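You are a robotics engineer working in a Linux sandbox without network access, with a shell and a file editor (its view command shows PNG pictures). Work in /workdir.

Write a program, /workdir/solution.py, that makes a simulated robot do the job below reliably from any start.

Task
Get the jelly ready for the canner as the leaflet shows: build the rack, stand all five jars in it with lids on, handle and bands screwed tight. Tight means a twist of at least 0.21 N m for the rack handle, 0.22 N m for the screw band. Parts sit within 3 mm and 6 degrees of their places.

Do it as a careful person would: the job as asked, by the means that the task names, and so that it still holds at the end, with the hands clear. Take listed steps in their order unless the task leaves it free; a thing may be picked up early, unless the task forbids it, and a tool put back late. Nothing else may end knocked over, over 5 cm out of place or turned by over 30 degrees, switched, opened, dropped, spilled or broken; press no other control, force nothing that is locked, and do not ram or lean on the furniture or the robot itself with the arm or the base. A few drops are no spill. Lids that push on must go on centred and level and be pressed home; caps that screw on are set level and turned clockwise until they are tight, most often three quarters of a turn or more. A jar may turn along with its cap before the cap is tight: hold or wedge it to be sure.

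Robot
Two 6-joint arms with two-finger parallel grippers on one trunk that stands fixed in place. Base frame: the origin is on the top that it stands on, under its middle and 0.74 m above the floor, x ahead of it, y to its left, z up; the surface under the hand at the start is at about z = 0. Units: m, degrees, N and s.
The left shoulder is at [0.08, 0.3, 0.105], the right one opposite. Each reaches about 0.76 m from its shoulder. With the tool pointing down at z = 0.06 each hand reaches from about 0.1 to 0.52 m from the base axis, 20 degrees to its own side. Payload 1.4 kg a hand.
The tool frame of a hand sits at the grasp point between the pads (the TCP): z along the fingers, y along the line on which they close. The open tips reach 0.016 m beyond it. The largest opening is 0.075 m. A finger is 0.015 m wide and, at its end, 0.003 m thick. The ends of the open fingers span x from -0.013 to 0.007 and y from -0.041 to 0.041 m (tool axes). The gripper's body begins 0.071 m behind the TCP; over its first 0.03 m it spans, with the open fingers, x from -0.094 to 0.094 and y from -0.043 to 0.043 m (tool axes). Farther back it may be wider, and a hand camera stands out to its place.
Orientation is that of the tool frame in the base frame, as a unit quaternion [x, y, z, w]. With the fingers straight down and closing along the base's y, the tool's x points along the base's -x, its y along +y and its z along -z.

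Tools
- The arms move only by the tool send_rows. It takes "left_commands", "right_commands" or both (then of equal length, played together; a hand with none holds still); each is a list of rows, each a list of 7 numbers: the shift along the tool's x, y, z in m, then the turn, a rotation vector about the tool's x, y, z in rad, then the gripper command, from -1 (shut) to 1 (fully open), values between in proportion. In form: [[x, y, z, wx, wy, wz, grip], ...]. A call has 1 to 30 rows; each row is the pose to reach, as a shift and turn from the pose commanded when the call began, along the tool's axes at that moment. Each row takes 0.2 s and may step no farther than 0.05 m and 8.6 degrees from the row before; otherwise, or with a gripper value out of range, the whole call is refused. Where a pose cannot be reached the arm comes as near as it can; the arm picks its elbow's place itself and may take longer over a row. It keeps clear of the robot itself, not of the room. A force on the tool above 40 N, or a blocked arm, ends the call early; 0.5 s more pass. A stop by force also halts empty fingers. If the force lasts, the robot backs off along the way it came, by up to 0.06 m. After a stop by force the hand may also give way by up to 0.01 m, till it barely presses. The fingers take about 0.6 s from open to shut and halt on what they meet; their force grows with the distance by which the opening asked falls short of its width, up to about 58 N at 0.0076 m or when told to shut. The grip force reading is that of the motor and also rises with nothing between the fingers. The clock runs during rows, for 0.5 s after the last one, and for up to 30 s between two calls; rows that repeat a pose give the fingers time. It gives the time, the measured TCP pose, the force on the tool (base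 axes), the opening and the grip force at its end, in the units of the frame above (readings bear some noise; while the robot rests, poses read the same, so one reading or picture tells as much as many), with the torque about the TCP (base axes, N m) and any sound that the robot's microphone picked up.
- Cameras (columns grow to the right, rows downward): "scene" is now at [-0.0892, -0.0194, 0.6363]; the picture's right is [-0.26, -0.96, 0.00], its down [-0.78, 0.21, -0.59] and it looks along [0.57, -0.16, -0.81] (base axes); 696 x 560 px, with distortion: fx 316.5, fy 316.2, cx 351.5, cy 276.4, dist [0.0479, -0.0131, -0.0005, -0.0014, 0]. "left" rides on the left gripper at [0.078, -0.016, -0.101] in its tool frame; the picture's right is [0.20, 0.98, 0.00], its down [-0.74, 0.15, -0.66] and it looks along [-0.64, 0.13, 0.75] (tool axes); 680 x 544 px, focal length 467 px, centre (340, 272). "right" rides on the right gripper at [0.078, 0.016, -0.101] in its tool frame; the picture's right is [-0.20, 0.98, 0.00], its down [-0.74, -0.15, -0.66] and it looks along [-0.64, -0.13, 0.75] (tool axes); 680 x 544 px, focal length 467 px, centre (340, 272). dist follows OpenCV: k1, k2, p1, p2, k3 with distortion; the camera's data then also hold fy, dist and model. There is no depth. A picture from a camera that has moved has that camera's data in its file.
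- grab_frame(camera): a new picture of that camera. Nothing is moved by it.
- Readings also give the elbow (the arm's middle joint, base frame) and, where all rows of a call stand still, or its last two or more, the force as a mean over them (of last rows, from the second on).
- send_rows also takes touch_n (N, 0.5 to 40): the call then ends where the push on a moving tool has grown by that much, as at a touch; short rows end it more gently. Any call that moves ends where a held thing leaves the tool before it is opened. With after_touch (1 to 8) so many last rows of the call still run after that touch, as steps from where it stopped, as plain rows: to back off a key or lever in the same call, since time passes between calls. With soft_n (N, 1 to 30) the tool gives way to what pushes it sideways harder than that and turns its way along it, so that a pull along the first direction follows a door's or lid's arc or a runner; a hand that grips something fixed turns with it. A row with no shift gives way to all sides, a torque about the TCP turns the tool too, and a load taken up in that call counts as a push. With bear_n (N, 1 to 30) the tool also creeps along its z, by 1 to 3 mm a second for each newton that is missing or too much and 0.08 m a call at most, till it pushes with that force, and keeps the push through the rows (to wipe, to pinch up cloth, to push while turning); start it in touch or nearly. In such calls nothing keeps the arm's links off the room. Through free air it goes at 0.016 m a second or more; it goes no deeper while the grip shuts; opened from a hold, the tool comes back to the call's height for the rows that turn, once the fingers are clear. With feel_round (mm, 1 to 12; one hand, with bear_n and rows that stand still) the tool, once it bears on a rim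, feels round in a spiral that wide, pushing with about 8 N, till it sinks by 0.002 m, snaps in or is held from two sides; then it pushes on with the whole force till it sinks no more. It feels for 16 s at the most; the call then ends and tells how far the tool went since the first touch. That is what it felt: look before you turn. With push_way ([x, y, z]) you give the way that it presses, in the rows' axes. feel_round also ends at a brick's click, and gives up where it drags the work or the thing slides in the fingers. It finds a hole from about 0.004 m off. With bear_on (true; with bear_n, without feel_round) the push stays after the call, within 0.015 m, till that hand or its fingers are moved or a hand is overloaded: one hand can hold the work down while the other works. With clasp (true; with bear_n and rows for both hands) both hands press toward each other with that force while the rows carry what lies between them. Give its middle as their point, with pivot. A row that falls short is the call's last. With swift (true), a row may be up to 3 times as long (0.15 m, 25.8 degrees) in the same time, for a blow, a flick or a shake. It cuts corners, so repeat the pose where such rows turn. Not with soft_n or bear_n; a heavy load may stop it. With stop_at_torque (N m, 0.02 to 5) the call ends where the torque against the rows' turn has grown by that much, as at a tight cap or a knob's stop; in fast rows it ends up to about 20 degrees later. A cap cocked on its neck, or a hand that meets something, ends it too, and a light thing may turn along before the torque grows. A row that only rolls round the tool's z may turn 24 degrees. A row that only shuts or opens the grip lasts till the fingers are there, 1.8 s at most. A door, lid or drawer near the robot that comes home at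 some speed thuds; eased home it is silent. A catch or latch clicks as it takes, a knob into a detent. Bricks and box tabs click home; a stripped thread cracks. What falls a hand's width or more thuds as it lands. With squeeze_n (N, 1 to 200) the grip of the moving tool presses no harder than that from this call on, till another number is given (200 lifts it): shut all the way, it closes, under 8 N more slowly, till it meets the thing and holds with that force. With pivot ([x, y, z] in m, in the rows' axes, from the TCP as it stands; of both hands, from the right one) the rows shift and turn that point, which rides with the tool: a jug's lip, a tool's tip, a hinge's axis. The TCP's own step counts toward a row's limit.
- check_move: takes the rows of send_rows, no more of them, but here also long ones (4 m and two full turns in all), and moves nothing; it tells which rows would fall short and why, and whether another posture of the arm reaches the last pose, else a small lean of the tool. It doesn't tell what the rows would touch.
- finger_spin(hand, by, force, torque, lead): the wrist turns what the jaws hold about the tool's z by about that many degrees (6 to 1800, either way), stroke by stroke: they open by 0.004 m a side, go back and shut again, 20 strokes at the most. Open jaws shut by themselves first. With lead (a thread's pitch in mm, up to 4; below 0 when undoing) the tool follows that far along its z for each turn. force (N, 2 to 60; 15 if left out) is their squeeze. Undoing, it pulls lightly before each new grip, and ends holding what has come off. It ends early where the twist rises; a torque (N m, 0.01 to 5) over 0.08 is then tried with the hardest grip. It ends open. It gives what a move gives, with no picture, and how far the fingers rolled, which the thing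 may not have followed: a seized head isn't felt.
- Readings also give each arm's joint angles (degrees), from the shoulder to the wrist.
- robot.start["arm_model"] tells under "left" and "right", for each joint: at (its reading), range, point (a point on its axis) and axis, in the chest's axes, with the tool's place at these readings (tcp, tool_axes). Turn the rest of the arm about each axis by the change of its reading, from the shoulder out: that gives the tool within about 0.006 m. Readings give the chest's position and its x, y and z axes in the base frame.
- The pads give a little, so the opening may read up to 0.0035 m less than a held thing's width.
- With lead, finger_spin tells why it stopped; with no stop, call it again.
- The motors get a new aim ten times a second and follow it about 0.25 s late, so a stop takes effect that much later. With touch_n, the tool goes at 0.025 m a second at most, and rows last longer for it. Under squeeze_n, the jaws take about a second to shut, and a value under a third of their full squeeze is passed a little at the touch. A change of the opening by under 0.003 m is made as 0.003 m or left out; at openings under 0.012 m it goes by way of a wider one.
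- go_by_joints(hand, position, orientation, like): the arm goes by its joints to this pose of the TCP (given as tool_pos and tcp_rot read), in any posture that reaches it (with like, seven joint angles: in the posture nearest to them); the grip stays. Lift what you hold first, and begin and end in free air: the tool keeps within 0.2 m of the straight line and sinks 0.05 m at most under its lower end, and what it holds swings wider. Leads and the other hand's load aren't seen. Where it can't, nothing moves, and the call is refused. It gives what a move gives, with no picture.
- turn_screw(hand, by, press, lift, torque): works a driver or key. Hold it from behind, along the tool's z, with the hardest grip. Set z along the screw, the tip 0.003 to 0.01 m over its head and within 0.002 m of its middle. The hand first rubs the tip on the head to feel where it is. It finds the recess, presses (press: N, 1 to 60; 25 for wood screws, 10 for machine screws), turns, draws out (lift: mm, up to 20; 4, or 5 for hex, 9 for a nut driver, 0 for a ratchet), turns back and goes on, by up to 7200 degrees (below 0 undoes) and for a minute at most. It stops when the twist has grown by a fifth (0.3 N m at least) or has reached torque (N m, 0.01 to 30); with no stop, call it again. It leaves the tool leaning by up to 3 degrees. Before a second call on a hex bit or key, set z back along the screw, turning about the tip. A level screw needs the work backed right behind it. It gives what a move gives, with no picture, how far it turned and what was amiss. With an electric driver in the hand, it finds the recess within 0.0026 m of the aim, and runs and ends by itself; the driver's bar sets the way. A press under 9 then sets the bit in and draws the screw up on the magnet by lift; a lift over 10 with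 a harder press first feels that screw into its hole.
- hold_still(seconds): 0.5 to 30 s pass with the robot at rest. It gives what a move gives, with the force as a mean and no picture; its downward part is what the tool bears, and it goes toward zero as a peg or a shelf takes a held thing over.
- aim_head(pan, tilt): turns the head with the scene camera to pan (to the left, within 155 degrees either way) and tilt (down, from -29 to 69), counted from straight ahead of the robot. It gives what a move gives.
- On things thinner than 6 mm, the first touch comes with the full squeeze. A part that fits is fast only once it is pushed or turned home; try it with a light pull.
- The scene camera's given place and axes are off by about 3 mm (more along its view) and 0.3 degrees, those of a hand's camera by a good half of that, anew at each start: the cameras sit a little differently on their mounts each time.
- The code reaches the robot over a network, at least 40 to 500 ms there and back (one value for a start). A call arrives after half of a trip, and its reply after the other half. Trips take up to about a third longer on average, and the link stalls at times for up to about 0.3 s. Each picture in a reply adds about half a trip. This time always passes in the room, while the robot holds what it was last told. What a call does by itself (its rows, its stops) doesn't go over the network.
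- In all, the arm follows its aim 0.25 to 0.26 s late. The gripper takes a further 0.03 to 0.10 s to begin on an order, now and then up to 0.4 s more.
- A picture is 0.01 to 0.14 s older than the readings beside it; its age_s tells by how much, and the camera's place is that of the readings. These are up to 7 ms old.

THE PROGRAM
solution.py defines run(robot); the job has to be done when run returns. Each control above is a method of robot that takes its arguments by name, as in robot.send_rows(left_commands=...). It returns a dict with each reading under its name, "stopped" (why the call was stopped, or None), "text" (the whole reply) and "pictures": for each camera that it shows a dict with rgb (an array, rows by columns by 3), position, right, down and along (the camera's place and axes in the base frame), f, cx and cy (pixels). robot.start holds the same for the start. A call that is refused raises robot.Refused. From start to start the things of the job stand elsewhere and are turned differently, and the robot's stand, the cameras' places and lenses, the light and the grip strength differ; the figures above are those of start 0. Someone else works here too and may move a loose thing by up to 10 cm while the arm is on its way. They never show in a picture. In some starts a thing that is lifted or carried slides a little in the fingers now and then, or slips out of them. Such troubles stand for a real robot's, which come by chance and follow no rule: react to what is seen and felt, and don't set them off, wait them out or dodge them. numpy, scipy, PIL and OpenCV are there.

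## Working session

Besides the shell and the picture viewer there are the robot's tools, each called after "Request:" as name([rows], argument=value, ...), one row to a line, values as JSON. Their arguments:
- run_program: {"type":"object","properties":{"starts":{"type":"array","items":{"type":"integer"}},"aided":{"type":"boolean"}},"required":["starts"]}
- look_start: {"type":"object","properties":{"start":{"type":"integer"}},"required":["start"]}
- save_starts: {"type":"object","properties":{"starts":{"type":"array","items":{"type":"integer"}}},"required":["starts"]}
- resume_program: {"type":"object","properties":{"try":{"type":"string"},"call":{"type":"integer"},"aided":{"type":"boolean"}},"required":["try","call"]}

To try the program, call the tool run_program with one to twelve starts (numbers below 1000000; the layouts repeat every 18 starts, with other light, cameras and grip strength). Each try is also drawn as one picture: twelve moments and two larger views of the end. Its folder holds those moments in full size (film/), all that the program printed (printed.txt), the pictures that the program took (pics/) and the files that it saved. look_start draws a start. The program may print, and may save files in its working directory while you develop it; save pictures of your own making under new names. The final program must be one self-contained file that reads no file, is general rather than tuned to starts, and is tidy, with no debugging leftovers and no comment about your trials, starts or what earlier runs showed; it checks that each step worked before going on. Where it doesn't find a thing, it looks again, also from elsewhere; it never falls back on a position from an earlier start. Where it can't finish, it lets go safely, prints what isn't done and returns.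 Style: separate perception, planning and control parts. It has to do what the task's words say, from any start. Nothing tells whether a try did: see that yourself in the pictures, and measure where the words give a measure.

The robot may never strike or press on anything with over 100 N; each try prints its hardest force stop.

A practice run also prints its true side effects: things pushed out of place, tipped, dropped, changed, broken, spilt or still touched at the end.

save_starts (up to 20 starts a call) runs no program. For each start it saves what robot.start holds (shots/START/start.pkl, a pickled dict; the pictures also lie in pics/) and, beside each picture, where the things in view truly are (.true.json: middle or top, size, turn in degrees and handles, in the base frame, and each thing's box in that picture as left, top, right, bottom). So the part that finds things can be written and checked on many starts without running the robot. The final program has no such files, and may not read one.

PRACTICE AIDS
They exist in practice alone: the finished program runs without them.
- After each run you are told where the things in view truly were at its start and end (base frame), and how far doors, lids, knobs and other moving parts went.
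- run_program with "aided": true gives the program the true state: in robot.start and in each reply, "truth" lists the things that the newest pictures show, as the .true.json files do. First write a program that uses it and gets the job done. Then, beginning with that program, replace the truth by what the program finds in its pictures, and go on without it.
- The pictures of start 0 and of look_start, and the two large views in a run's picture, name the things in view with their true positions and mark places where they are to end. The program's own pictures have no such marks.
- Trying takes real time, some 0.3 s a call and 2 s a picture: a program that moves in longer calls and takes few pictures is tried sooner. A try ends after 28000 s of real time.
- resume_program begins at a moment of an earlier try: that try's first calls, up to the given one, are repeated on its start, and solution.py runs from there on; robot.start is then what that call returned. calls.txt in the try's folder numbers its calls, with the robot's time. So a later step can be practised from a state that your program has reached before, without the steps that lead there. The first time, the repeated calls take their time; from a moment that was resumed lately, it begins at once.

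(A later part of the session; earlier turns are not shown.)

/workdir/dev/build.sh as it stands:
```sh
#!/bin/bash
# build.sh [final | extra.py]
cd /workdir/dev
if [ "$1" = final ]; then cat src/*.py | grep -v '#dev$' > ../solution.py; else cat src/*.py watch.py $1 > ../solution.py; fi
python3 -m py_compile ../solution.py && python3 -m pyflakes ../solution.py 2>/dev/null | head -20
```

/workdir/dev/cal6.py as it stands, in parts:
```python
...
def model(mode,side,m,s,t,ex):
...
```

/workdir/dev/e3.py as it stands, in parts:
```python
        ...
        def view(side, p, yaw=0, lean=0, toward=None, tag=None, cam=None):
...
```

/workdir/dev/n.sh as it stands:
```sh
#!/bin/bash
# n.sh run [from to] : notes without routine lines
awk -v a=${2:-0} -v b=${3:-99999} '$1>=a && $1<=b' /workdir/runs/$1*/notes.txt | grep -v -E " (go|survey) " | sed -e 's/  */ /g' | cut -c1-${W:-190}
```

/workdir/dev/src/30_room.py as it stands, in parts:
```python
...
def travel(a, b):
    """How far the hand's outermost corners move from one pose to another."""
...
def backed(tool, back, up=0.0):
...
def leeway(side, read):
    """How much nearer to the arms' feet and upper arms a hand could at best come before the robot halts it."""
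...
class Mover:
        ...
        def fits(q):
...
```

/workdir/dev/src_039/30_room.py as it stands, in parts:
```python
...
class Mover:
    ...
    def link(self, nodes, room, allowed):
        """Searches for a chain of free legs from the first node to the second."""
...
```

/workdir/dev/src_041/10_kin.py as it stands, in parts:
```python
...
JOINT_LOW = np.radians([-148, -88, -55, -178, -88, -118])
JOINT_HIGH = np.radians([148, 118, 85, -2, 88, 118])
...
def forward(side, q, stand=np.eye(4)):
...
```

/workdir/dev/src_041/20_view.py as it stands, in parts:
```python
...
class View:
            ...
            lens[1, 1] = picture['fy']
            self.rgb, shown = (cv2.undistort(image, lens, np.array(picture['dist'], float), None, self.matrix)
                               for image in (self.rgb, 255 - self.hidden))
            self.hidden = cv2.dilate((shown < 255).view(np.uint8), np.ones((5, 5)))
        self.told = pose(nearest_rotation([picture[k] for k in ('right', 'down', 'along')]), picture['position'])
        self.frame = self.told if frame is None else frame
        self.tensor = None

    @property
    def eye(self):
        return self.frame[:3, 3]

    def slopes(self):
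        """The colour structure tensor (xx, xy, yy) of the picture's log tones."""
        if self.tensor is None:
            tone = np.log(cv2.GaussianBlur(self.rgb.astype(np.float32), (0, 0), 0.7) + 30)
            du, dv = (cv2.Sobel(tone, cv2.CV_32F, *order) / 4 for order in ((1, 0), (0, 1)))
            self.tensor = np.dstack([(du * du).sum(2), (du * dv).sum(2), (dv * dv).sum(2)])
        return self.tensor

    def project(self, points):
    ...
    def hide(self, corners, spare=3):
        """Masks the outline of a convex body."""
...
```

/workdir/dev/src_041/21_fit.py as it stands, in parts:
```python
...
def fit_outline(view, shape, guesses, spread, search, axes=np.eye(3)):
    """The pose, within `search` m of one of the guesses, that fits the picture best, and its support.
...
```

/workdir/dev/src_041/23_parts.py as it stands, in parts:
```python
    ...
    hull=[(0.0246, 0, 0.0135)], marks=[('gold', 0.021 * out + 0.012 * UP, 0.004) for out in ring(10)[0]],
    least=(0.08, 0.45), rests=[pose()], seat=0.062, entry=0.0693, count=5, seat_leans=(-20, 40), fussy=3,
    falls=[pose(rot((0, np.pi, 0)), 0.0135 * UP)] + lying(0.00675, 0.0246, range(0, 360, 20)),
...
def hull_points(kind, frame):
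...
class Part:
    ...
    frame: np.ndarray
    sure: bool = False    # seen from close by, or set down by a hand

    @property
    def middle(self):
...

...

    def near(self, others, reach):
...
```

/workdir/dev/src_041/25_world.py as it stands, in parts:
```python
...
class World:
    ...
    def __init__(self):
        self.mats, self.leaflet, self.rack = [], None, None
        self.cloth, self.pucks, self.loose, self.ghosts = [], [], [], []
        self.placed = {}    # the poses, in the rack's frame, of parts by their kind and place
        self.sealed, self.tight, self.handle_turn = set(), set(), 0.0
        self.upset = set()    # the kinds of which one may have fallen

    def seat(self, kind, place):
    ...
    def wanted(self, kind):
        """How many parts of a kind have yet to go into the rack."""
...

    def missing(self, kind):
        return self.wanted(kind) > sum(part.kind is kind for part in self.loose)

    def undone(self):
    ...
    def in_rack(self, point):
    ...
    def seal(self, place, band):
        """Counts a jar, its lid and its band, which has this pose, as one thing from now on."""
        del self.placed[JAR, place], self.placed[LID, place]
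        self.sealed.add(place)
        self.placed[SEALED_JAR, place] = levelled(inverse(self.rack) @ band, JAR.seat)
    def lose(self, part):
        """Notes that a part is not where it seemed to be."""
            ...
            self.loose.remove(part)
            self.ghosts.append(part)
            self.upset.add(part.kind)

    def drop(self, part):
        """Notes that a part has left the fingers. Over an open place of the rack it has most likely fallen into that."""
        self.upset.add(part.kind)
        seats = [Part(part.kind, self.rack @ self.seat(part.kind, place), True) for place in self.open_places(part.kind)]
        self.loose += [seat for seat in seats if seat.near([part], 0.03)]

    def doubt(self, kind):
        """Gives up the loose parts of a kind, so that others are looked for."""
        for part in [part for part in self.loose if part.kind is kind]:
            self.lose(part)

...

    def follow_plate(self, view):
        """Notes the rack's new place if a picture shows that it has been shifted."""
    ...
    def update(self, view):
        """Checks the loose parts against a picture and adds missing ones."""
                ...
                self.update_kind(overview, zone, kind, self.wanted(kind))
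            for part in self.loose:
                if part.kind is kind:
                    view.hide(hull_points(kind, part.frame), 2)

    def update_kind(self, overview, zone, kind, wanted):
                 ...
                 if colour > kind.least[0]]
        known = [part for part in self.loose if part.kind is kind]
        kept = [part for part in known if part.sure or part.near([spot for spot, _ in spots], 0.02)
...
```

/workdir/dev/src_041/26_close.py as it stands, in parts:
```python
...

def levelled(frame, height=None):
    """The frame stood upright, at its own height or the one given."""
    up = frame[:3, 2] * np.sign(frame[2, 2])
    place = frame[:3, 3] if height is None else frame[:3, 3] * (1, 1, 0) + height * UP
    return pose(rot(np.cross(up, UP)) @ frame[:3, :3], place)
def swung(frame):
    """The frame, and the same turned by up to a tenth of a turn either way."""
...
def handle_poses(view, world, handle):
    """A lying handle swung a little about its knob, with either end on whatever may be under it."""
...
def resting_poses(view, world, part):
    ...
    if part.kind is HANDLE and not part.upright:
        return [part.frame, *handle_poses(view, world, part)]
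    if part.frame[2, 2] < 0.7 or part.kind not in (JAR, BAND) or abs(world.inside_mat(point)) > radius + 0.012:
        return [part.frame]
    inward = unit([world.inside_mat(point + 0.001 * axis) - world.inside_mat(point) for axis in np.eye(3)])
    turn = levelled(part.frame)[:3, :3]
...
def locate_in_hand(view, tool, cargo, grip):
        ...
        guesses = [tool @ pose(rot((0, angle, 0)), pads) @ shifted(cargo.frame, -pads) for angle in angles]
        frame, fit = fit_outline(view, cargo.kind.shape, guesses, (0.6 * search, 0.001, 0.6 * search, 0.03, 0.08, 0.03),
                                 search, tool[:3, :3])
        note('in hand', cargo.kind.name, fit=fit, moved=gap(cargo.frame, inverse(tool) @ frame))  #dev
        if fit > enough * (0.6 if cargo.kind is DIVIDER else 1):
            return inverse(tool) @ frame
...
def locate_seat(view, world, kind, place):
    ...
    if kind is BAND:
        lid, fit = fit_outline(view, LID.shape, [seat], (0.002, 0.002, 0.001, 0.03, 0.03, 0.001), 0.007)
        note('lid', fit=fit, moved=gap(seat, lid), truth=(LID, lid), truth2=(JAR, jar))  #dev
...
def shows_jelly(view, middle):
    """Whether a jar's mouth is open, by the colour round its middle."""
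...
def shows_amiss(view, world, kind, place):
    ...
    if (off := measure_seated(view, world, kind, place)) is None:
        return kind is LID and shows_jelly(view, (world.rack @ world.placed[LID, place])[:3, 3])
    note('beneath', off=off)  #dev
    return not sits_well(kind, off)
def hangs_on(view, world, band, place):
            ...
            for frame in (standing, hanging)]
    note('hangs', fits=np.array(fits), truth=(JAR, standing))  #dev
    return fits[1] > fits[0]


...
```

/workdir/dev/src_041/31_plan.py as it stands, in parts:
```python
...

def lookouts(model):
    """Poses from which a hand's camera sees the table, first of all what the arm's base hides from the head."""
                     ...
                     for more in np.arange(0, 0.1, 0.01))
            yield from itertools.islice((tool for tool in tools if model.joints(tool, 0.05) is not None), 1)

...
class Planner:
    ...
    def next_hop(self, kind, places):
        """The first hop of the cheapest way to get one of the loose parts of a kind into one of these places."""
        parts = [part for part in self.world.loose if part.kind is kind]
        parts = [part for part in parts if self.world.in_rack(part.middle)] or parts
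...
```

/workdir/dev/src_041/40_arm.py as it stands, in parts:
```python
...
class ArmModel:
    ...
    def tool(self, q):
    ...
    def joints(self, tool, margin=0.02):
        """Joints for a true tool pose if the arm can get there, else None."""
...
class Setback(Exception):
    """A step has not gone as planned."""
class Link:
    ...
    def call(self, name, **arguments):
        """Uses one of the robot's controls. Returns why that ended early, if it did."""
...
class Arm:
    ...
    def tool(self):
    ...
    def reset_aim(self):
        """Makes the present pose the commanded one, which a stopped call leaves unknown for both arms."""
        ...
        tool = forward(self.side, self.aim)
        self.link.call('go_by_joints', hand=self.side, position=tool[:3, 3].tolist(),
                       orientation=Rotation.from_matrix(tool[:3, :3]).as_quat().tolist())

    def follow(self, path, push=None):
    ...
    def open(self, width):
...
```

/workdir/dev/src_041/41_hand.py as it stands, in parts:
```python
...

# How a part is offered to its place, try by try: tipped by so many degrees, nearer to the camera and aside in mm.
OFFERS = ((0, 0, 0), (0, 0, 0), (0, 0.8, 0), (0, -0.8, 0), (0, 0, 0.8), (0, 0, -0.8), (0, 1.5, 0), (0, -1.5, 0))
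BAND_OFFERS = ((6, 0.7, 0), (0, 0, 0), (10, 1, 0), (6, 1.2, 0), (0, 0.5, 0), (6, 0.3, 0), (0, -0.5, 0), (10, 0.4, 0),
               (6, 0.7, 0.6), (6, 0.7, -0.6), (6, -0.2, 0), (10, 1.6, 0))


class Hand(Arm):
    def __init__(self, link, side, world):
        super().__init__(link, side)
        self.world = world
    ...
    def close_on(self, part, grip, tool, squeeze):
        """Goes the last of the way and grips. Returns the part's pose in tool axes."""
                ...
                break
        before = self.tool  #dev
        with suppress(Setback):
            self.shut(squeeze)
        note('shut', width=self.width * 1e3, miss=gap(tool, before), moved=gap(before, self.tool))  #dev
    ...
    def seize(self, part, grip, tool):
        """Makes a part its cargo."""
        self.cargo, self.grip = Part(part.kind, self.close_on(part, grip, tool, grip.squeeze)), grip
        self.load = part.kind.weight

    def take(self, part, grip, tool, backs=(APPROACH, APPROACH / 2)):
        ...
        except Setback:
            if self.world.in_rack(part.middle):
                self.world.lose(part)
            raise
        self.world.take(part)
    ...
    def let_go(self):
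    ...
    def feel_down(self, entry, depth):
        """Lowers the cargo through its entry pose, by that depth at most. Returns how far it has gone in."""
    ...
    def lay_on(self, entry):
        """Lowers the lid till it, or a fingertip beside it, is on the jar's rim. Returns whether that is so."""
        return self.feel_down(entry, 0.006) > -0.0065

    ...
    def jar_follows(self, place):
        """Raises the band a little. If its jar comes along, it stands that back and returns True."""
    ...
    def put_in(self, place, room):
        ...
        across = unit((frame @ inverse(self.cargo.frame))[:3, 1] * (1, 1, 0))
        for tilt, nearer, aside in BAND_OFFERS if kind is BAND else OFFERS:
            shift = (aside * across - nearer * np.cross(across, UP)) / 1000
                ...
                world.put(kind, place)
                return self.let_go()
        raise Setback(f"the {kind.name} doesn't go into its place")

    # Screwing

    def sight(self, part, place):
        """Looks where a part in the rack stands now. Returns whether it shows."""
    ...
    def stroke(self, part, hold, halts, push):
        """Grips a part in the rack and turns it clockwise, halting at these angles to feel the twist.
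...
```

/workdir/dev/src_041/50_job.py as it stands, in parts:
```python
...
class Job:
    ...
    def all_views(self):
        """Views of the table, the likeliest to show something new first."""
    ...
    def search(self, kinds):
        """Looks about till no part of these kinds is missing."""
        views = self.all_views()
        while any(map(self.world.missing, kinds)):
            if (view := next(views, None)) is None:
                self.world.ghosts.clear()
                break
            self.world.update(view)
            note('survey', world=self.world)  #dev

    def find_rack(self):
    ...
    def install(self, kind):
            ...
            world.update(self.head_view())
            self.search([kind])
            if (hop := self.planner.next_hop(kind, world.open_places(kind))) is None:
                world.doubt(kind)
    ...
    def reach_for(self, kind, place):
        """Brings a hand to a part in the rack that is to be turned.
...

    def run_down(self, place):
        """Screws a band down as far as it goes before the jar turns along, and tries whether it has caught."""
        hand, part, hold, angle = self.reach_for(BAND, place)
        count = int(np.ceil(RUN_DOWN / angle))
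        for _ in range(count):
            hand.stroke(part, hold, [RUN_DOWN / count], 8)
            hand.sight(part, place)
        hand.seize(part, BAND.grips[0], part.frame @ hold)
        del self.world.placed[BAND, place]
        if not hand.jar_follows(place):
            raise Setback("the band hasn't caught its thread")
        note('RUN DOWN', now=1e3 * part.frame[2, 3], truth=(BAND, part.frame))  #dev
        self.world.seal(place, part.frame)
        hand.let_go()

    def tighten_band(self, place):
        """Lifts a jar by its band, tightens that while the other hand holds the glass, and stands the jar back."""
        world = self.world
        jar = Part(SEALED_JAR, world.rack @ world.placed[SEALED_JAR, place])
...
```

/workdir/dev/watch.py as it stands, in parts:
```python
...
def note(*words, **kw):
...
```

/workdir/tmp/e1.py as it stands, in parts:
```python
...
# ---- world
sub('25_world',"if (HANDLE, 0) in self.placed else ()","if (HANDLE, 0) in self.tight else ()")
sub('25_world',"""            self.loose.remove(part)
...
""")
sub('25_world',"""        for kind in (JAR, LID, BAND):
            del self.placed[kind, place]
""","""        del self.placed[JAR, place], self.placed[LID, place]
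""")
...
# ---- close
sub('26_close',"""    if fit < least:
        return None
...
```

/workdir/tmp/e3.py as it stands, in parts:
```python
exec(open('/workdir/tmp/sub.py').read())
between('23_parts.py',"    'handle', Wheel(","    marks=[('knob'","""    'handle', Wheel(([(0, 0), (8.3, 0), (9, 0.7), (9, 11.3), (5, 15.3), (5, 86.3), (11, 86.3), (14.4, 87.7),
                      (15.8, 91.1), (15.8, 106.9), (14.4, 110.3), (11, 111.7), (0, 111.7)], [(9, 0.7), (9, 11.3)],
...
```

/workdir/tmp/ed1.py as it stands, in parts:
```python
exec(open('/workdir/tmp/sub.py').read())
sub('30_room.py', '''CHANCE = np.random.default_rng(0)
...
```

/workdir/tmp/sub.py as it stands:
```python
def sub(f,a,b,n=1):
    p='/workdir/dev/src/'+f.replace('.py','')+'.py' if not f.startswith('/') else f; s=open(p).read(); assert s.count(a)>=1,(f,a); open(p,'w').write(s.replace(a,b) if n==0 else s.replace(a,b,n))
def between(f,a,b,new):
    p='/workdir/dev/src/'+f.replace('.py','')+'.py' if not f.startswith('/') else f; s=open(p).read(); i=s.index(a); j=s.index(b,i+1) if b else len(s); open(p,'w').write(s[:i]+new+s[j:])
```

View /workdir/tmp/o.png

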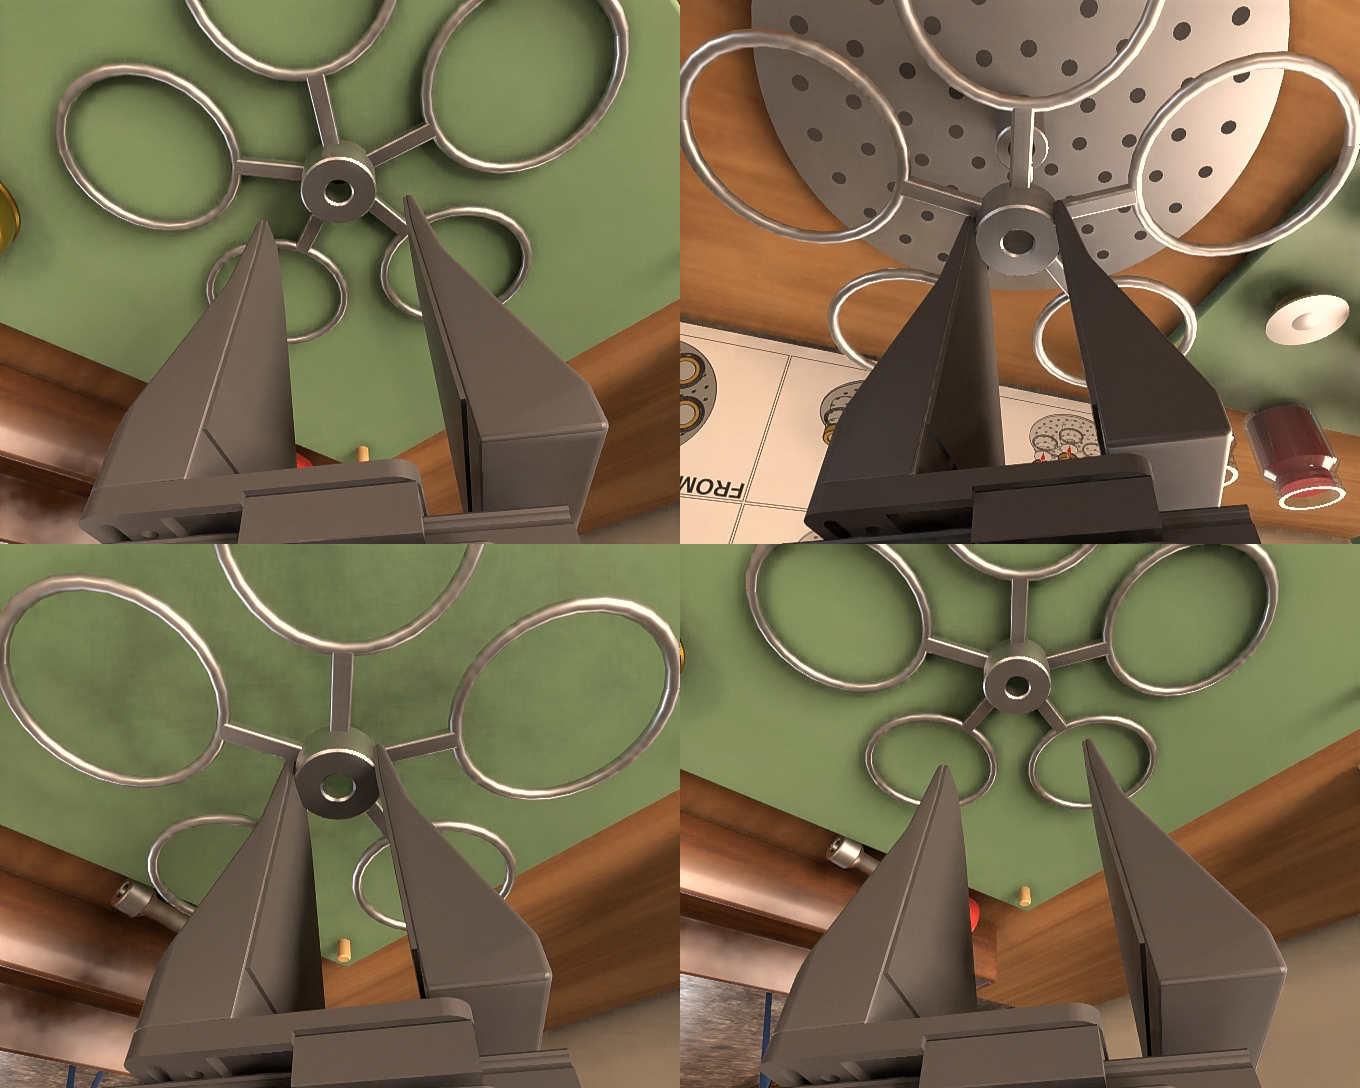

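```bash
cd /workdir; cat > tmp/ed2.py <<'EOF'
exec(open('/workdir/tmp/sub.py').read())
# divider may have turned
sub('26_close', '''        return [part.frame, *handle_poses(view, world, part)]
''', '''        return [part.frame, *handle_poses(view, world, part)]
    if part.kind is DIVIDER:
        return swung(part.frame)
''')
sub('26_close', '''        frame, fit = fit_outline(view, cargo.kind.shape, guesses, (0.6 * search''', '''        if cargo.kind is DIVIDER:
            guesses += swung(tool @ cargo.frame)
        frame, fit = fit_outline(view, cargo.kind.shape, guesses, (0.6 * search''')
sub('26_close', "if fit > enough * (0.6 if cargo.kind is DIVIDER else 1):", "if fit > enough * (0.75 if cargo.kind is DIVIDER else 1):")
# hangs_on
sub('26_close', '''    note('hangs', fits=np.array(fits), truth=(JAR, standing))  #dev
    return fits[1] > fits[0]
''', '''    lid_left = fit_outline(view, LID.shape, [levelled(world.rack @ world.placed[LID, place])], LID_SPREAD, 0.005)[1]
    note('hangs', fits=np.array(fits), lid=lid_left, truth=(JAR, standing))  #dev
    return lid_left < 0.35 and fits[1] > fits[0] - 0.08
''')
sub('26_close', "[seat], (0.002, 0.002, 0.001, 0.03, 0.03, 0.001), 0.007)", "[seat], LID_SPREAD, 0.007)")
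sub('26_close', "\n\n\ndef levelled", "\nLID_SPREAD = np.array([0.002, 0.002, 0.001, 0.03, 0.03, 0.001])\n\n\ndef levelled")
sub('26_close', '''        return kind is LID and shows_jelly(view, (world.rack @ world.placed[LID, place])[:3, 3])
''', '''        return kind is LID
''')
between('50_job', '    def run_down', '    def tighten_band', '''    def run_down(self, place):
        """Screws a band down as far as it goes before the jar turns along, and makes sure that it has caught."""
        hand, part, hold, angle = self.reach_for(BAND, place)
        count, high = int(np.ceil(RUN_DOWN / angle)), part.frame[2, 3]
        for _ in range(count):
            hand.stroke(part, hold, [RUN_DOWN / count], 8)
            hand.sight(part, place)
        note('RUN DOWN', high=1e3 * high, now=1e3 * part.frame[2, 3], truth=(BAND, part.frame))  #dev
        if part.frame[2, 3] > min(high - 0.002, BAND.seat):
            hand.seize(part, BAND.grips[0], part.frame @ hold)
            del self.world.placed[BAND, place]
            if not hand.jar_follows(place):
                raise Setback("the band hasn't caught its thread")
        self.world.seal(place, part.frame)
        if hand.cargo:
            hand.let_go()

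''')
sub('25_world', '''        del self.placed[JAR, place], self.placed[LID, place]
''', '''        for kind in (JAR, LID, BAND):
            self.placed.pop((kind, place), None)
''')
# close_on, reset_aim
sub('41_hand', '''                break
        before = self.tool  #dev
''', '''                break
        if travel(self.tool, tool) > 0.015:
            raise Setback(f"the hand doesn't get to the {part.kind.name}")
        before = self.tool  #dev
''')
sub('40_arm', '''        self.link.call('go_by_joints', hand=self.side, position=tool[:3, 3].tolist(),
                       orientation=Rotation.from_matrix(tool[:3, :3]).as_quat().tolist())
''', '''        self.link.call('go_by_joints', hand=self.side, position=tool[:3, 3].tolist(),
                       orientation=Rotation.from_matrix(tool[:3, :3]).as_quat().tolist())
''')
# lids
sub('41_hand', '''        self.cargo, self.grip = Part(part.kind, self.close_on(part, grip, tool, grip.squeeze)), grip
        self.load = part.kind.weight
''', '''        held = self.close_on(part, grip, tool, grip.squeeze)
        if part.kind is LID and (too_deep := grip.depth - held[2, 3]) > 0.0016:
            self.open(grip.width + 0.008)
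            held = self.close_on(part, grip, backed(tool, too_deep / 3), grip.squeeze)
        self.cargo, self.grip, self.load = Part(part.kind, held), grip, part.kind.weight
''')
sub('41_hand', '''        """Makes a part its cargo."""''', '''        """Makes a part its cargo. A lid has to lie at the very tips, or they would land on the jar before it does."""''')
sub('41_hand', "return self.feel_down(entry, 0.006) > -0.0065", "return self.feel_down(entry, 0.006) > -0.0042")
between('41_hand', '# How a part is offered', '\n\nclass Hand', '''# How a part is offered to its place, try by try: tipped by so many degrees, nearer to the camera and aside in mm.
PLAIN_OFFERS = ((0, 0, 0), (0, 0, 0), (0, 0.8, 0), (0, -0.8, 0), (0, 0, 0.8), (0, 0, -0.8), (0, 1.5, 0), (0, -1.5, 0))
OFFERS = {LID: ((0, 0, 0), (0, 0, 1.2), (0, 0, -1.2), (0, 0, 0)),
          BAND: ((6, 0.7, 0), (0, 0, 0), (10, 1, 0), (6, 1.2, 0), (0, 0.5, 0), (6, 0.3, 0), (0, -0.5, 0), (10, 0.4, 0),
                 (6, 0.7, 0.6), (6, 0.7, -0.6), (6, -0.2, 0), (10, 1.6, 0))}
''')
sub('41_hand', "in BAND_OFFERS if kind is BAND else OFFERS:", "in OFFERS.get(kind, PLAIN_OFFERS):")
sub('41_hand', '''                return self.let_go()
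        raise Setback(f"the {kind.name} doesn't go into''', '''                return self.let_go()
            if not kind.seat_leans[0] - 5 < self.lean < kind.seat_leans[1] + 5:
                raise Setback(f'the {kind.name} has swivelled in the fingers')
        raise Setback(f"the {kind.name} doesn't go into''')
sub('41_hand', '''    @property
    def mover(self):''', '''    @property
    def lean(self):
        """The angle in degrees that the hand makes with its cargo's axis."""
        return np.degrees(np.arctan2(-self.cargo.frame[0, 2], -self.cargo.frame[2, 2]))

    @property
    def mover(self):''')
sub('23_parts', "seat=0.062, entry=0.0693, count=5, seat_leans=(-20, 40), fussy=3,", "seat=0.062, entry=0.0693, count=5, seat_leans=(-20, 40), fussy=6,")
# misses
sub('41_hand', '''            if self.world.in_rack(part.middle):
                self.world.lose(part)
''', '''            part.misses += 1
            if part.misses % 3 == 0:
                self.world.lose(part)
''')
sub('23_parts', "    sure: bool = False    # seen from close by, or set down by a hand\n", "    sure: bool = False    # seen from close by, or set down by a hand\n    misses: int = 0       # how often the fingers have failed to grip it\n")
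# search
sub('25_world', '''        self.cloth, self.pucks, self.loose, self.ghosts = [], [], [], []
''', '''        self.cloth, self.pucks, self.loose = [], [], []
        self.ghosts, self.pardoned = [], []    # parts that were not where they seemed to be; those given a second chance
''')
sub('25_world', '''        self.upset = set()    # the kinds of which one may have fallen
''', '''        self.upset, self.unsought = set(), set()    # the kinds of which one may have fallen; those not looked for since
''')
sub('25_world', '''            self.ghosts.append(part)
            self.upset.add(part.kind)
''', '''            self.ghosts.append(part)
            self.upset.add(part.kind)
            self.unsought.add(part.kind)

    def pardon(self, kind):
        """Gives the ghosts of a kind a second chance. Those in the rack don't show from afar, so they count at once."""
        before = [part for part in self.pardoned if part.kind is kind]
        for ghost in [ghost for ghost in self.ghosts if ghost.kind is kind and not ghost.near(before, 0.015)]:
            self.ghosts.remove(ghost)
            self.pardoned.append(ghost)
            if self.in_rack(ghost.middle):
                self.loose.append(ghost)
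''')
sub('25_world', '''        self.upset.add(part.kind)
        seats = ''', '''        self.upset.add(part.kind)
        self.unsought.add(part.kind)
        seats = ''')
sub('25_world', '''    def missing(self, kind):
        return self.wanted(kind) > sum(part.kind is kind for part in self.loose)
''', '''    def lying_about(self, kind):
        return [part for part in self.loose if part.kind is kind]

    def missing(self, kind):
        return self.wanted(kind) > len(self.lying_about(kind))
''')
sub('25_world', "for part in [part for part in self.loose if part.kind is kind]:\n            self.lose", "for part in self.lying_about(kind):\n            self.lose")
sub('25_world', '''            for part in self.loose:
                if part.kind is kind:
                    view.hide(hull_points(kind, part.frame), 2)
''', '''            for part in self.lying_about(kind):
                view.hide(hull_points(kind, part.frame), 2)
''')
sub('25_world', "known = [part for part in self.loose if part.kind is kind]", "known = self.lying_about(kind)")
sub('31_plan', "parts = [part for part in self.world.loose if part.kind is kind]", "parts = self.world.lying_about(kind)")
sub('50_job', '''        views = self.all_views()
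        while any(map(self.world.missing, kinds)):
            if (view := next(views, None)) is None:
                self.world.ghosts.clear()
                break
            self.world.update(view)
            note('survey', world=self.world)  #dev
''', '''        world, views = self.world, self.all_views()
        while any(map(world.missing, kinds)) and (view := next(views, None)):
            world.update(view)
            note('survey', world=world)  #dev
        world.unsought -= set(kinds)
        for kind in kinds:
            if not world.lying_about(kind):
                world.pardon(kind)
''')
sub('50_job', '''            self.search([kind])
''', '''            if kind in world.unsought or not world.lying_about(kind):
                self.search([kind])
''')
EOF
python3 tmp/ed2.py; python3 dev/lint.py; grep -n "reset_aim" dev/src/*; W=200 dev/n.sh 041_start104 2150 2230 | cut -c1-260
```

```text
undefined note send 289
undefined turned turn 354
undefined note trim 380
undefined View look 421
undefined hide_hand look 421
unused globals ['copy', 'Counter', 'contextmanager', 'suppress', 'dataclass', 'replace', 'cache', 'lru_cache', 'least_squares', 'cKDTree', 'first', 'second', 'unit']
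unused method Arm move
unused method Arm drive
unused method Arm turn
unused method Arm press
unused method Arm open
unused method Arm shut
unused method Arm trim
unused method Arm lower
unused method Arm twist_about
unused method Arm look
long lines [434, 441, 442]
dev/src/40_arm.py:128:                    arm.reset_aim()
dev/src/40_arm.py:132:    def reset_aim(self):
dev/src/41_hand.py:58:                self.reset_aim()
 2150 #1117 p231 rack fit=0.51 moved=(0.3 0.1 0.4|-0.1 -0.5 0.2)
 2150 #1117 p231 racked fit=0.56 moved=(-0.1 0.1 0.8|0.2 -0.1 0.0)
 2150 #1117 p231 SEATED sealed jar place=4 off=(0.2 0.0 0.8|-0.2 -0.1 0.0) T[jel +1,+2 z6 y27 t0] T[pla -43,-49 z0 y176 t0]
 2150 #1118 p232 HOP band right grip0 lean-10 from (83,141,0.0 t0) to 2 (348,-183,62.0 t0) cost 1.8 q[ 78 45 -21 -22 -10 78]
 2158 #1121 p233 locate band fit=0.66 (85,140,0.0 t0) moved=(2.6 -1.0 0.0|0.3 0.1 -0.0) T[ban +2,+3 z0 y47 t0]
 2160 #1122 p233 ASTRAY by=[-0.1 0.7 -4.3 3.5 -0.1 0.0]
 2160 #1122 p233 SETBACK refused: it found no way there; nothing moved call:1840 < reset_aim:1904 < go:2071 < take:2124 < install:2492 < attempt:2662
 2174 #1126 p234 HOP band right grip0 lean0 from (85,140,0.0 t0) to 2 (348,-183,62.0 t0) cost 2.4 q[ 82 48 -28 -19 0 52]
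 2186 #1129 p235 locate band fit=0.61 (86,141,-0.5 t0) moved=(1.3 0.4 -0.5|0.3 -0.2 0.0) T[ban +1,+2 z0 y47 t0]
 2188 #1130 p235 ASTRAY by=[0.4 -0.2 -3.1 2.6 -0.3 0.3]
 2188 #1130 p235 SETBACK refused: it found no way there; nothing moved call:1840 < reset_aim:1904 < go:2071 < take:2124 < install:2492 < attempt:2662
 2211 #1137 p237 rack fit=0.51 moved=(-0.2 -0.9 1.2|-0.1 -0.5 -0.4)
 2211 #1138 p238 HOP band right grip0 lean20 from (86,141,-0.5 t0) to 2 (347,-184,62.0 t0) cost 3.0 q[ 86 31 -1 -50 -5 -13]
```

```bash
cd /workdir; cat > tmp/ed3.py <<'EOF'
exec(open('/workdir/tmp/sub.py').read())
between('40_arm', '    def reset_aim', '    def follow', '''    def reset_aim(self):
        """Commands the present pose, or one near it, since a stopped call leaves the commanded one unknown."""
        present = np.clip(self.read + self.bias, JOINT_LOW, JOINT_HIGH)
        for share in (0, 0.03, 0.08, 0):
            self.aim = present + share * (self.model.home - present)
            tool = forward(self.side, self.aim)
            with suppress(Setback):
                self.link.call('go_by_joints', hand=self.side, position=tool[:3, 3].tolist(),
                               orientation=Rotation.from_matrix(tool[:3, :3]).as_quat().tolist())
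                return

''')
sub('31_plan', '''def lookouts(model):''', '''def first_reached(model, tools):
    """Yields the first of these poses that the arm can take with ease, if there is one."""
    for tool in tools:
        if (q := model.joints(tool, 0.05)) is not None and leeway(model.side, q - model.offset) > LEEWAYS[1]:
            yield tool
            return


def lookouts(model):''')
sub('31_plan', "yield from itertools.islice((tool for tool in tools if model.joints(tool, 0.05) is not None), 1)", "yield from first_reached(model, tools)", 0)
EOF
python3 tmp/ed3.py; dev/build.sh; python3 dev/lint.py; cat dev/mock.py | head -80; (timeout 570 python3 dev/mock.py 0 0 1 2 3 4 5 6 7 8 > tmp/m1.txt 2>&1 & timeout 570 python3 dev/mock.py 0 9 10 11 12 13 14 15 16 17 > tmp/m2.txt 2>&1; wait); cut -c1-220 tmp/m1.txt tmp/m2.txt | tail -50
```

```text
unused globals []
unused local outline {'eye'}
long lines [567, 583, 770, 876, 970, 973, 1026, 1346, 1659, 1685, 1710, 1730, 2325, 2404, 2804, 2807, 2809, 2810, 2811, 2812, 2813, 2816, 2822, 2823, 2836, 2837, 2848]
"""Control-flow test: an ideal robot, perception stubbed by the planner's own world."""
import sys; __name__='x'; sys.modules['x']=sys.modules['__main__']; exec(open('/workdir/dev/sv1.py').read())
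import traceback
def build(st):
    w,d,v=surveyed(st); w.rack=pose(rot(UP*np.radians([t for t in LAY[st] if 'plate' in t['name']][0]['yaw']+90)),w.rack[:3,3]*(1,1,0))
    for kind in (SPACER,BAND,LID):
        for t in LAY[st]:
            if NM[kind.name] in t['name']:
                c=np.array(t['centre']); 
                if kind is SPACER:
                    w.loose=[p for p in w.loose if p.kind is not SPACER]
                    w.loose.append(Part(kind,shifted(pose() if t['tilt']<45 else lying(.013,.01,[t['yaw']+90])[0],c*(1,1,0)+w.ground(c)*UP)))
                elif all(distance(c,p.middle)>.03 for p in w.loose if p.kind is kind) and sum(p.kind is kind for p in w.loose)<5: w.loose.append(Part(kind,pose(place=c*(1,1,0)+w.ground(c,.02)*UP)))
    for p in w.loose:
        if p.kind is LID: p.frame=pose(place=p.frame[:3,3]*(1,1,0)+.019*UP)
        elif p.upright and abs(w.inside_mat(p.frame[:3,3]))>.03 and p.kind is not SPACER: p.frame=pose(rot(UP*bearing(p.frame[:3,0])),p.frame[:3,3]*(1,1,0)+w.ground(p.frame[:3,3])*UP)
    return w
STAND_TILT*=0; FRICTION*=0; FLEX*=0; BACKLASH*=0; STIFFNESS*=1e6
class Robot:
    class Refused(Exception): pass
    def __init__(s):
        s.q={side:np.radians([0,25,-14.5,-10.3,0,0]) for side in SIDES}; s.t=0; s.start=s.reply(); s.start['head pan, tilt']=(0,50); s.grip={side:1 for side in SIDES}
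    def reply(s):
        r={'stopped':None,'t':s.t}
        for side,q in s.q.items():
            T=forward(side,q); a=np.degrees(q*((-1,1,1,1,-1,-1) if side=='left' else 1))+(0,0,90,90,90,0)
            r.update({side+'_joint angles':np.insert(a,2,0),side+'_tool_pos':T[:3,3],side+'_tcp_rot':Rotation.from_matrix(T[:3,:3]).as_quat(),side+'_gripper_width':(getattr(s,'grip',{}).get(side,1)+1)/2*.075 or .04,side+'_wrist_force':(0,0,0),side+'_torque':(0,0,0)})
        return r
    def send_rows(s,left_commands=None,right_commands=None,**k):
        side,rows=('left',left_commands) if left_commands else ('right',right_commands)
        assert 1<=len(rows)<=30; last=np.eye(4)
        for row in rows:
            F=nudge(np.array(row)); g=gap(last,F); assert np.linalg.norm(g[:3])<=.05 and np.linalg.norm(g[3:])<=np.radians(8.6); last=F
        q=solve_joints(side,forward(side,s.q[side])@last); assert q is not None
        s.q[side]=q; s.grip[side]=rows[-1][6]; s.t+=.2*len(rows)+.9; return s.reply()
    def go_by_joints(s,**k): s.t+=1; return s.reply()
    def aim_head(s,**k): s.t+=1; return s.reply()
class FakeView:
    def hide(s,*a): pass
    eye=np.zeros(3)
S=types.SimpleNamespace(out='',twist=0,rng=None,dropped=[],p=0,slipped=set(),strokes=0,cpu=0)
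def note(*words,**kw):
    if words[0]=='HOP':
        v=kw['hop']; S.out+=' %s:%s%d%s(%.0f)'%(words[1][:2],v.side[0]+'s'*v.part.kind.grips.index(v.grip),v.lean,'>' if v.spot.place is not None else '^' if v.spot.frame[2,2]>.7 else '_',v.cost)
    if words[0]=='TURNING': S.out+='[%s%.0f]'%(words[1][0],kw['deg'])
    if words[0]=='LIFT': S.out+='{%s%d}'%(words[1][0],kw['lean'])
    if words[0]=='SETBACK': S.out+=' !!'+words[1]+' @'+'<'.join(f.name for f in traceback.extract_tb(sys.exc_info()[2])[::-1][:4])+'!!'
    if words[0]=='stroke': S.strokes+=1
def look(s): s.link.robot.t+=.8; return FakeView()
Hand.look=look; Job.head_view=lambda s,*a: FakeView(); Job.find_table=lambda s:None; Job.calibrate=lambda s:None
World.follow_plate=lambda s,v:None
def update(w,v):
    w.loose+=S.dropped; S.dropped=[]
    w.loose+=[g for g in w.ghosts]; w.ghosts=[]
real_update=World.update
def holds(h,grip): return h.side not in S.slipped
Hand.holds=holds
_go=Hand.go
def go(h,*a):
    _go(h,*a)
    if h.cargo and h.side not in S.slipped and S.rng.random()<S.p:
        w=h.world; k=h.cargo.kind; rests=list(k.rests)+list(k.falls); room=Room(w.columns())
        pts=S.job.planner.free_points(room,max(k.hull[0][0],.03),14); pt=pts[S.rng.integers(len(pts))]
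        R=rests[S.rng.integers(len(rests))] if k is not LID else k.falls[0]
        S.slipped.add(h.side)
        if any(distance((w.rack@w.seat(k,p))[:3,3],h.carried[:3,3])<.03 for p in w.open_places(k)): S.out+=' <dropin %s>'%k.name; return
        S.dropped.append(Part(k,shifted(R,pt))); S.out+=' <drop %s %s>'%(k.name,'up' if R[2,2]>.7 else 'flip' if R[2,2]<-.7 else 'lie')
Hand.go=go
_rec=Job.recover
def recover(j):
    try: _rec(j)
    finally: S.slipped-={s for s in SIDES if j.hands[s].cargo is None}
Job.recover=recover
locate=lambda v,w,p,s:p.frame
locate_in_hand=lambda v,t,c,g:c.frame
locate_rack=lambda v,w,wide=False:w.rack
locate_carried=lambda v,c,f:f
def locate_racked(v,w,shape,frame,place):
    return frame
fit_outline=lambda v,shape,guesses,*a:(guesses[0],.7)
The rack is built and all five jars are sealed.
0  sp:r10>(1) di:r0>(1) ha:rs-60^(10) ha:r10>(0)[r170] ja:l40>(2) ja:r30>(2) ja:r40>(2) ja:r40>(4) ja:l10^(3) ja:r0>(0) li:r0>(0) li:r10>(0) li:r-10>(2) li:l-20>(2) li:r30>(4) ba:r0>(0)[r90]{r0} ba:r0>(0)[r90]{r0} ba:r0>
The rack is built and all five jars are sealed.
1  sp:r-45^(7) sp:l0>(1) di:l30>(2) ha:rss90_(15) ha:r52^(9) ha:l10>(0)[l150] ja:l0>(0) ja:l10>(1) ja:l-10>(1) ja:l40>(2) ja:l-20>(4) li:l0>(0) li:l0>(0) li:l0>(0) li:l-10>(2) li:l0>(2) ba:l0>(0)[l90]{l10} ba:l0>(1)[l80]
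The rack is built and all five jars are sealed.
2  sp:r0>(1) di:r0>(1) ha:r20>(0)[r150] ja:l-10>(1) ja:r40>(2) ja:l-20>(2) ja:l-30>(4) ja:l10^(3) ja:r0>(0) li:r10>(0) li:l-10>(1) li:r20>(2) li:r40>(6) li:l0^(4) li:r10>(1) ba:r0>(0)[r90]{r0} ba:r0>(1)[r90]{r-10} ba:r0>
The rack is built and all five jars are sealed.
3  sp:r-75_(10) sp:l52^(5) sp:l0>(1) di:l30>(2) ha:r15^(7) ha:l10>(0)[l150] ja:l0>(0) ja:l10>(1) ja:l-10>(1) ja:l30>(2) ja:l-20>(2) li:l0>(0) li:l0>(0) li:l0>(0) li:l0>(1) li:l-10>(1) ba:l0>(0)[l90]{l0} ba:l0>(0)[l90]{l1
The rack is built and all five jars are sealed.
4  sp:r0>(1) di:r0>(1) ha:rs-60^(9) ha:r10>(0)[r150] ja:l-10>(1) ja:r40>(2) ja:l40>(2) ja:r30>(2) ja:l20^(3) ja:r0>(0) li:r10>(0) li:l-10>(1) li:r-10>(2) li:r30>(3) li:l0^(3) li:r10>(0) ba:r0>(0)[r90]{r10} ba:r0>(0)[r90]
The rack is built and all five jars are sealed.
5  sp:l20>(1) di:l30>(2) ha:rs-60^(10) ha:l10>(0)[l150] ja:l0>(0) ja:l10>(0) ja:l10>(1) ja:l0>(1) ja:l30>(2) li:l0>(0) li:l0>(0) li:l0>(0) li:l0>(2) li:l-10>(2) ba:l0>(0)[l90]{l0} ba:l0>(0)[l90]{l10} ba:l0>(1)[l90]{l-20}
The rack is built and all five jars are sealed.
6  sp:r-90_(11) sp:r-38^(5) sp:r0>(1) di:r0>(1) ha:rs105_(15) ha:r75^(9) ha:r15>(0)[r150] ja:l-20>(2) ja:r40>(2) ja:l40>(2) ja:l10^(3) ja:r0>(0) ja:l20^(4) ja:r10>(1) li:r10>(0) li:r20>(2) li:l20>(2) li:r40>(6) li:l0^(3)
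The rack is built and all five jars are sealed.
7  sp:r10>(1) di:r0>(1) ha:r30^(8) ha:r10>(0)[r170] ja:r-20>(1) ja:l40>(2) ja:l40>(2) ja:l40>(5) ja:l10^(3) ja:r0>(0) li:r0>(0) li:r10>(1) li:r-10>(1) li:r30>(3) li:l0^(3) li:r0>(0) ba:r0>(0)[r90]{r0} ba:r0>(0)[r90]{r-10
The rack is built and all five jars are sealed.
9  sp:r-45^(9) sp:r10>(1) di:r0>(1) ha:r75^(10) ha:r10>(0)[r170] ja:l-10>(1) ja:r-20>(2) ja:l-20>(2) ja:l20^(3) ja:r0>(0) ja:l10^(5) ja:r-10>(1) li:r10>(0) li:l-10>(1) li:r20>(2) li:r40>(6) li:l0^(3) li:r10>(0) ba:r0>(0)
The rack is built and all five jars are sealed.
10  sp:r0>(1) di:r0>(1) ha:rs-60^(12) ha:r10>(0)[r140] ja:l40>(2) ja:r40>(2) ja:l40>(2) ja:r40>(2) ja:l10^(4) ja:r10>(1) li:r0>(0) li:r10>(0) li:r20>(2) li:l-20>(2) li:l0^(4) li:r10>(1) ba:r0>(0)[r80]{r-10} ba:r0>(1)[r80
The rack is built and all five jars are sealed.
11  sp:r10>(1) di:r0>(1) ha:rs105_(16) ha:r75^(9) ha:r10>(0)[r160] ja:r30>(2) ja:l40>(2) ja:l40>(2) ja:r40>(2) ja:l10^(3) ja:r0>(0) li:r0>(0) li:r10>(0) li:r-10>(1) li:r30>(3) li:r30>(4) ba:r0>(0)[r90]{r0} ba:r0>(1)[r90]
The rack is built and all five jars are sealed.
12  sp:l30>(2) di:r0>(1) ha:rs-60^(9) ha:r15>(0)[l140] ja:l0>(0) ja:l0>(0) ja:l0>(1) ja:l10>(1) ja:l-10>(2) li:l0>(0) li:l0>(0) li:l10>(0) li:l-10>(1) li:l0>(1) ba:l0>(0)[l90]{l-10} ba:r0>(0)[r90]{l30} ba:r0>(1)[l80]{l10
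The rack is built and all five jars are sealed.
13  sp:r20>(1) di:r0>(1) ha:rs-60^(10) ha:r10>(0)[r150] ja:l-10>(1) ja:r40>(2) ja:l-20>(2) ja:l10^(3) ja:r0>(0) ja:l10^(3) ja:r0>(0) li:r10>(0) li:l-10>(1) li:r20>(2) li:r40>(6) li:l0^(3) li:r10>(0) ba:r0>(0)[r80]{r-10} 
The rack is built and all five jars are sealed.
14  sp:r0>(1) di:r0>(1) ha:r30^(8) ha:r10>(0)[r150] ja:l40>(2) ja:r40>(2) ja:l-20>(2) ja:l10^(3) ja:r0>(0) ja:l20^(4) ja:r0>(0) li:r10>(0) li:l-10>(2) li:r20>(2) li:r40>(5) li:l0^(4) li:r10>(1) ba:r0>(0)[r90]{r0} ba:r0>(
The rack is built and all five jars are sealed.
15  sp:l20>(1) di:r10>(1) ha:r20>(0)[l150] ja:l0>(0) ja:l0>(0) ja:l10>(1) ja:l10>(1) ja:l40>(2) li:l0>(0) li:l0>(0) li:l10>(0) li:l-10>(1) li:l0>(2) ba:l0>(0)[l60]{l0} ba:l0>(1)[l80]{l-20} ba:r0>(1)[l80]{l10} ba:r-10>(3)
The rack is built and all five jars are sealed.
16  sp:l0>(0) di:l30>(2) ha:rs-60^(10) ha:l10>(0)[l160] ja:l0>(0) ja:l-10>(1) ja:l-10>(1) ja:l-20>(2) ja:l30>(2) li:l0>(0) li:l0>(0) li:l0>(0) li:l-10>(1) li:l-10>(2) ba:l0>(0)[l90]{l0} ba:l0>(0)[l90]{l0} ba:l0>(1)[l90]{
```

```bash
cd /workdir; grep -h -o " ba:.*" tmp/m1.txt tmp/m2.txt | cut -c1-200; rm -rf dev/src_044; cp -r dev/src dev/src_044; dev/build.sh
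```

```text
 ba:r0>(0)[r90]{r0} ba:r0>(0)[r90]{r0} ba:r0>(1)[r60]{r-10} ba:r0>(1)[r90]{r-20} ba:r0>(1)[r60]{r-20} | sim 1822 cpu 52 routes 106 legs 160 worst 4 len 50.1 cpu 21
 ba:l0>(0)[l90]{l10} ba:l0>(1)[l80]{l-20} ba:l0>(1)[l80]{l-10} ba:r0^(4) ba:l0>(1)[l80]{l10} ba:r-10^(5) ba:l0>(2)[l90]{l40} | sim 1898 cpu 76 routes 116 legs 185 worst 4 len 53.0 cpu 26
 ba:r0>(0)[r90]{r0} ba:r0>(1)[r90]{r-10} ba:r0>(1)[l80]{r-10} ba:r0>(2)[r80]{r10} ba:r-10>(3)[r90]{r40} | sim 1898 cpu 53 routes 110 legs 194 worst 5 len 56.7 cpu 28
 ba:l0>(0)[l90]{l0} ba:l0>(0)[l90]{l10} ba:l0>(1)[l90]{l0} ba:l0>(4)[l80]{r30} ba:l-10>(5)[l90]{l40} | sim 1805 cpu 74 routes 108 legs 173 worst 4 len 49.3 cpu 28
 ba:r0>(0)[r90]{r10} ba:r0>(0)[r90]{r10} ba:l-10>(2)[r80]{r-20} ba:r0>(2)[r90]{r-20} ba:l-10^(7) ba:r-10>(4)[r90]{r40} | sim 1977 cpu 80 routes 120 legs 196 worst 4 len 62.7 cpu 33
 ba:l0>(0)[l90]{l0} ba:l0>(0)[l90]{l10} ba:l0>(1)[l90]{l-20} ba:l0>(2)[l80]{l-20} ba:r-10^(6) ba:l-10>(3)[l90]{l30} | sim 1745 cpu 65 routes 104 legs 160 worst 4 len 46.0 cpu 24
 ba:r0>(0)[r90]{l30} ba:r0>(1)[r90]{r0} ba:r0>(1)[r90]{r-10} ba:r0>(1)[r90]{r0} ba:r10>(2)[r80]{r10} | sim 2018 cpu 90 routes 127 legs 204 worst 3 len 62.8 cpu 28
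 ba:r0>(0)[r90]{r0} ba:r0>(0)[r90]{r-10} ba:r0>(1)[r90]{r-20} ba:r0>(1)[r90]{r-20} ba:r-10>(3)[r50]{r30} | sim 1799 cpu 57 routes 107 legs 167 worst 5 len 47.2 cpu 24
 ba:r0>(0)[r90]{r0} ba:r0>(0)[r90]{r0} ba:r0>(1)[r90]{r-20} ba:r0>(1)[r70]{r-20} ba:r-10>(3)[r70]{r30} | sim 1975 cpu 71 routes 119 legs 196 worst 4 len 59.6 cpu 29
 ba:r0>(0)[r80]{r-10} ba:r0>(1)[r80]{r-20} ba:r0>(1)[r90]{r10} ba:r10>(2)[r80]{r10} ba:r-10>(6)[r90]{r40} | sim 1848 cpu 58 routes 111 legs 182 worst 4 len 52.1 cpu 26
 ba:r0>(0)[r90]{r0} ba:r0>(1)[r90]{r0} ba:r0>(1)[r90]{r-20} ba:r0>(1)[r80]{r-10} ba:r-10>(3)[r90]{r30} | sim 1770 cpu 57 routes 107 legs 169 worst 4 len 46.8 cpu 21
 ba:l0>(0)[l90]{l-10} ba:r0>(0)[r90]{l30} ba:r0>(1)[l80]{l10} ba:l0>(2)[l80]{l10} ba:l-30^(6) ba:l0>(1)[l80]{l-20} | sim 1799 cpu 70 routes 106 legs 175 worst 4 len 49.8 cpu 30
 ba:r0>(0)[r80]{r-10} ba:r0>(0)[r90]{r10} ba:r0>(0)[r90]{r10} ba:r-10>(4)[r90]{r-20} ba:l-10^(6) ba:r-10>(3)[r90]{r40} | sim 1969 cpu 80 routes 121 legs 199 worst 4 len 60.3 cpu 33
 ba:r0>(0)[r90]{r0} ba:r0>(0)[r90]{r-10} ba:r0>(1)[r80]{r-20} ba:r0>(2)[r90]{r30} ba:r0>(6)[r80]{r10} | sim 1920 cpu 78 routes 116 legs 184 worst 4 len 57.5 cpu 32
 ba:l0>(0)[l60]{l0} ba:l0>(1)[l80]{l-20} ba:r0>(1)[l80]{l10} ba:r-10>(3)[l90]{l40} ba:r-20^(8) ba:l10>(2)[l80]{l10} | sim 1824 cpu 56 routes 105 legs 163 worst 3 len 52.8 cpu 27
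 ba:l0>(0)[l90]{l0} ba:l0>(0)[l90]{l0} ba:l0>(1)[l90]{l-20} ba:l10>(2)[r90]{l-20} ba:r-10^(7) ba:l-10>(3)[l90]{l30} | sim 1790 cpu 56 routes 106 legs 171 worst 4 len 50.5 cpu 23
```

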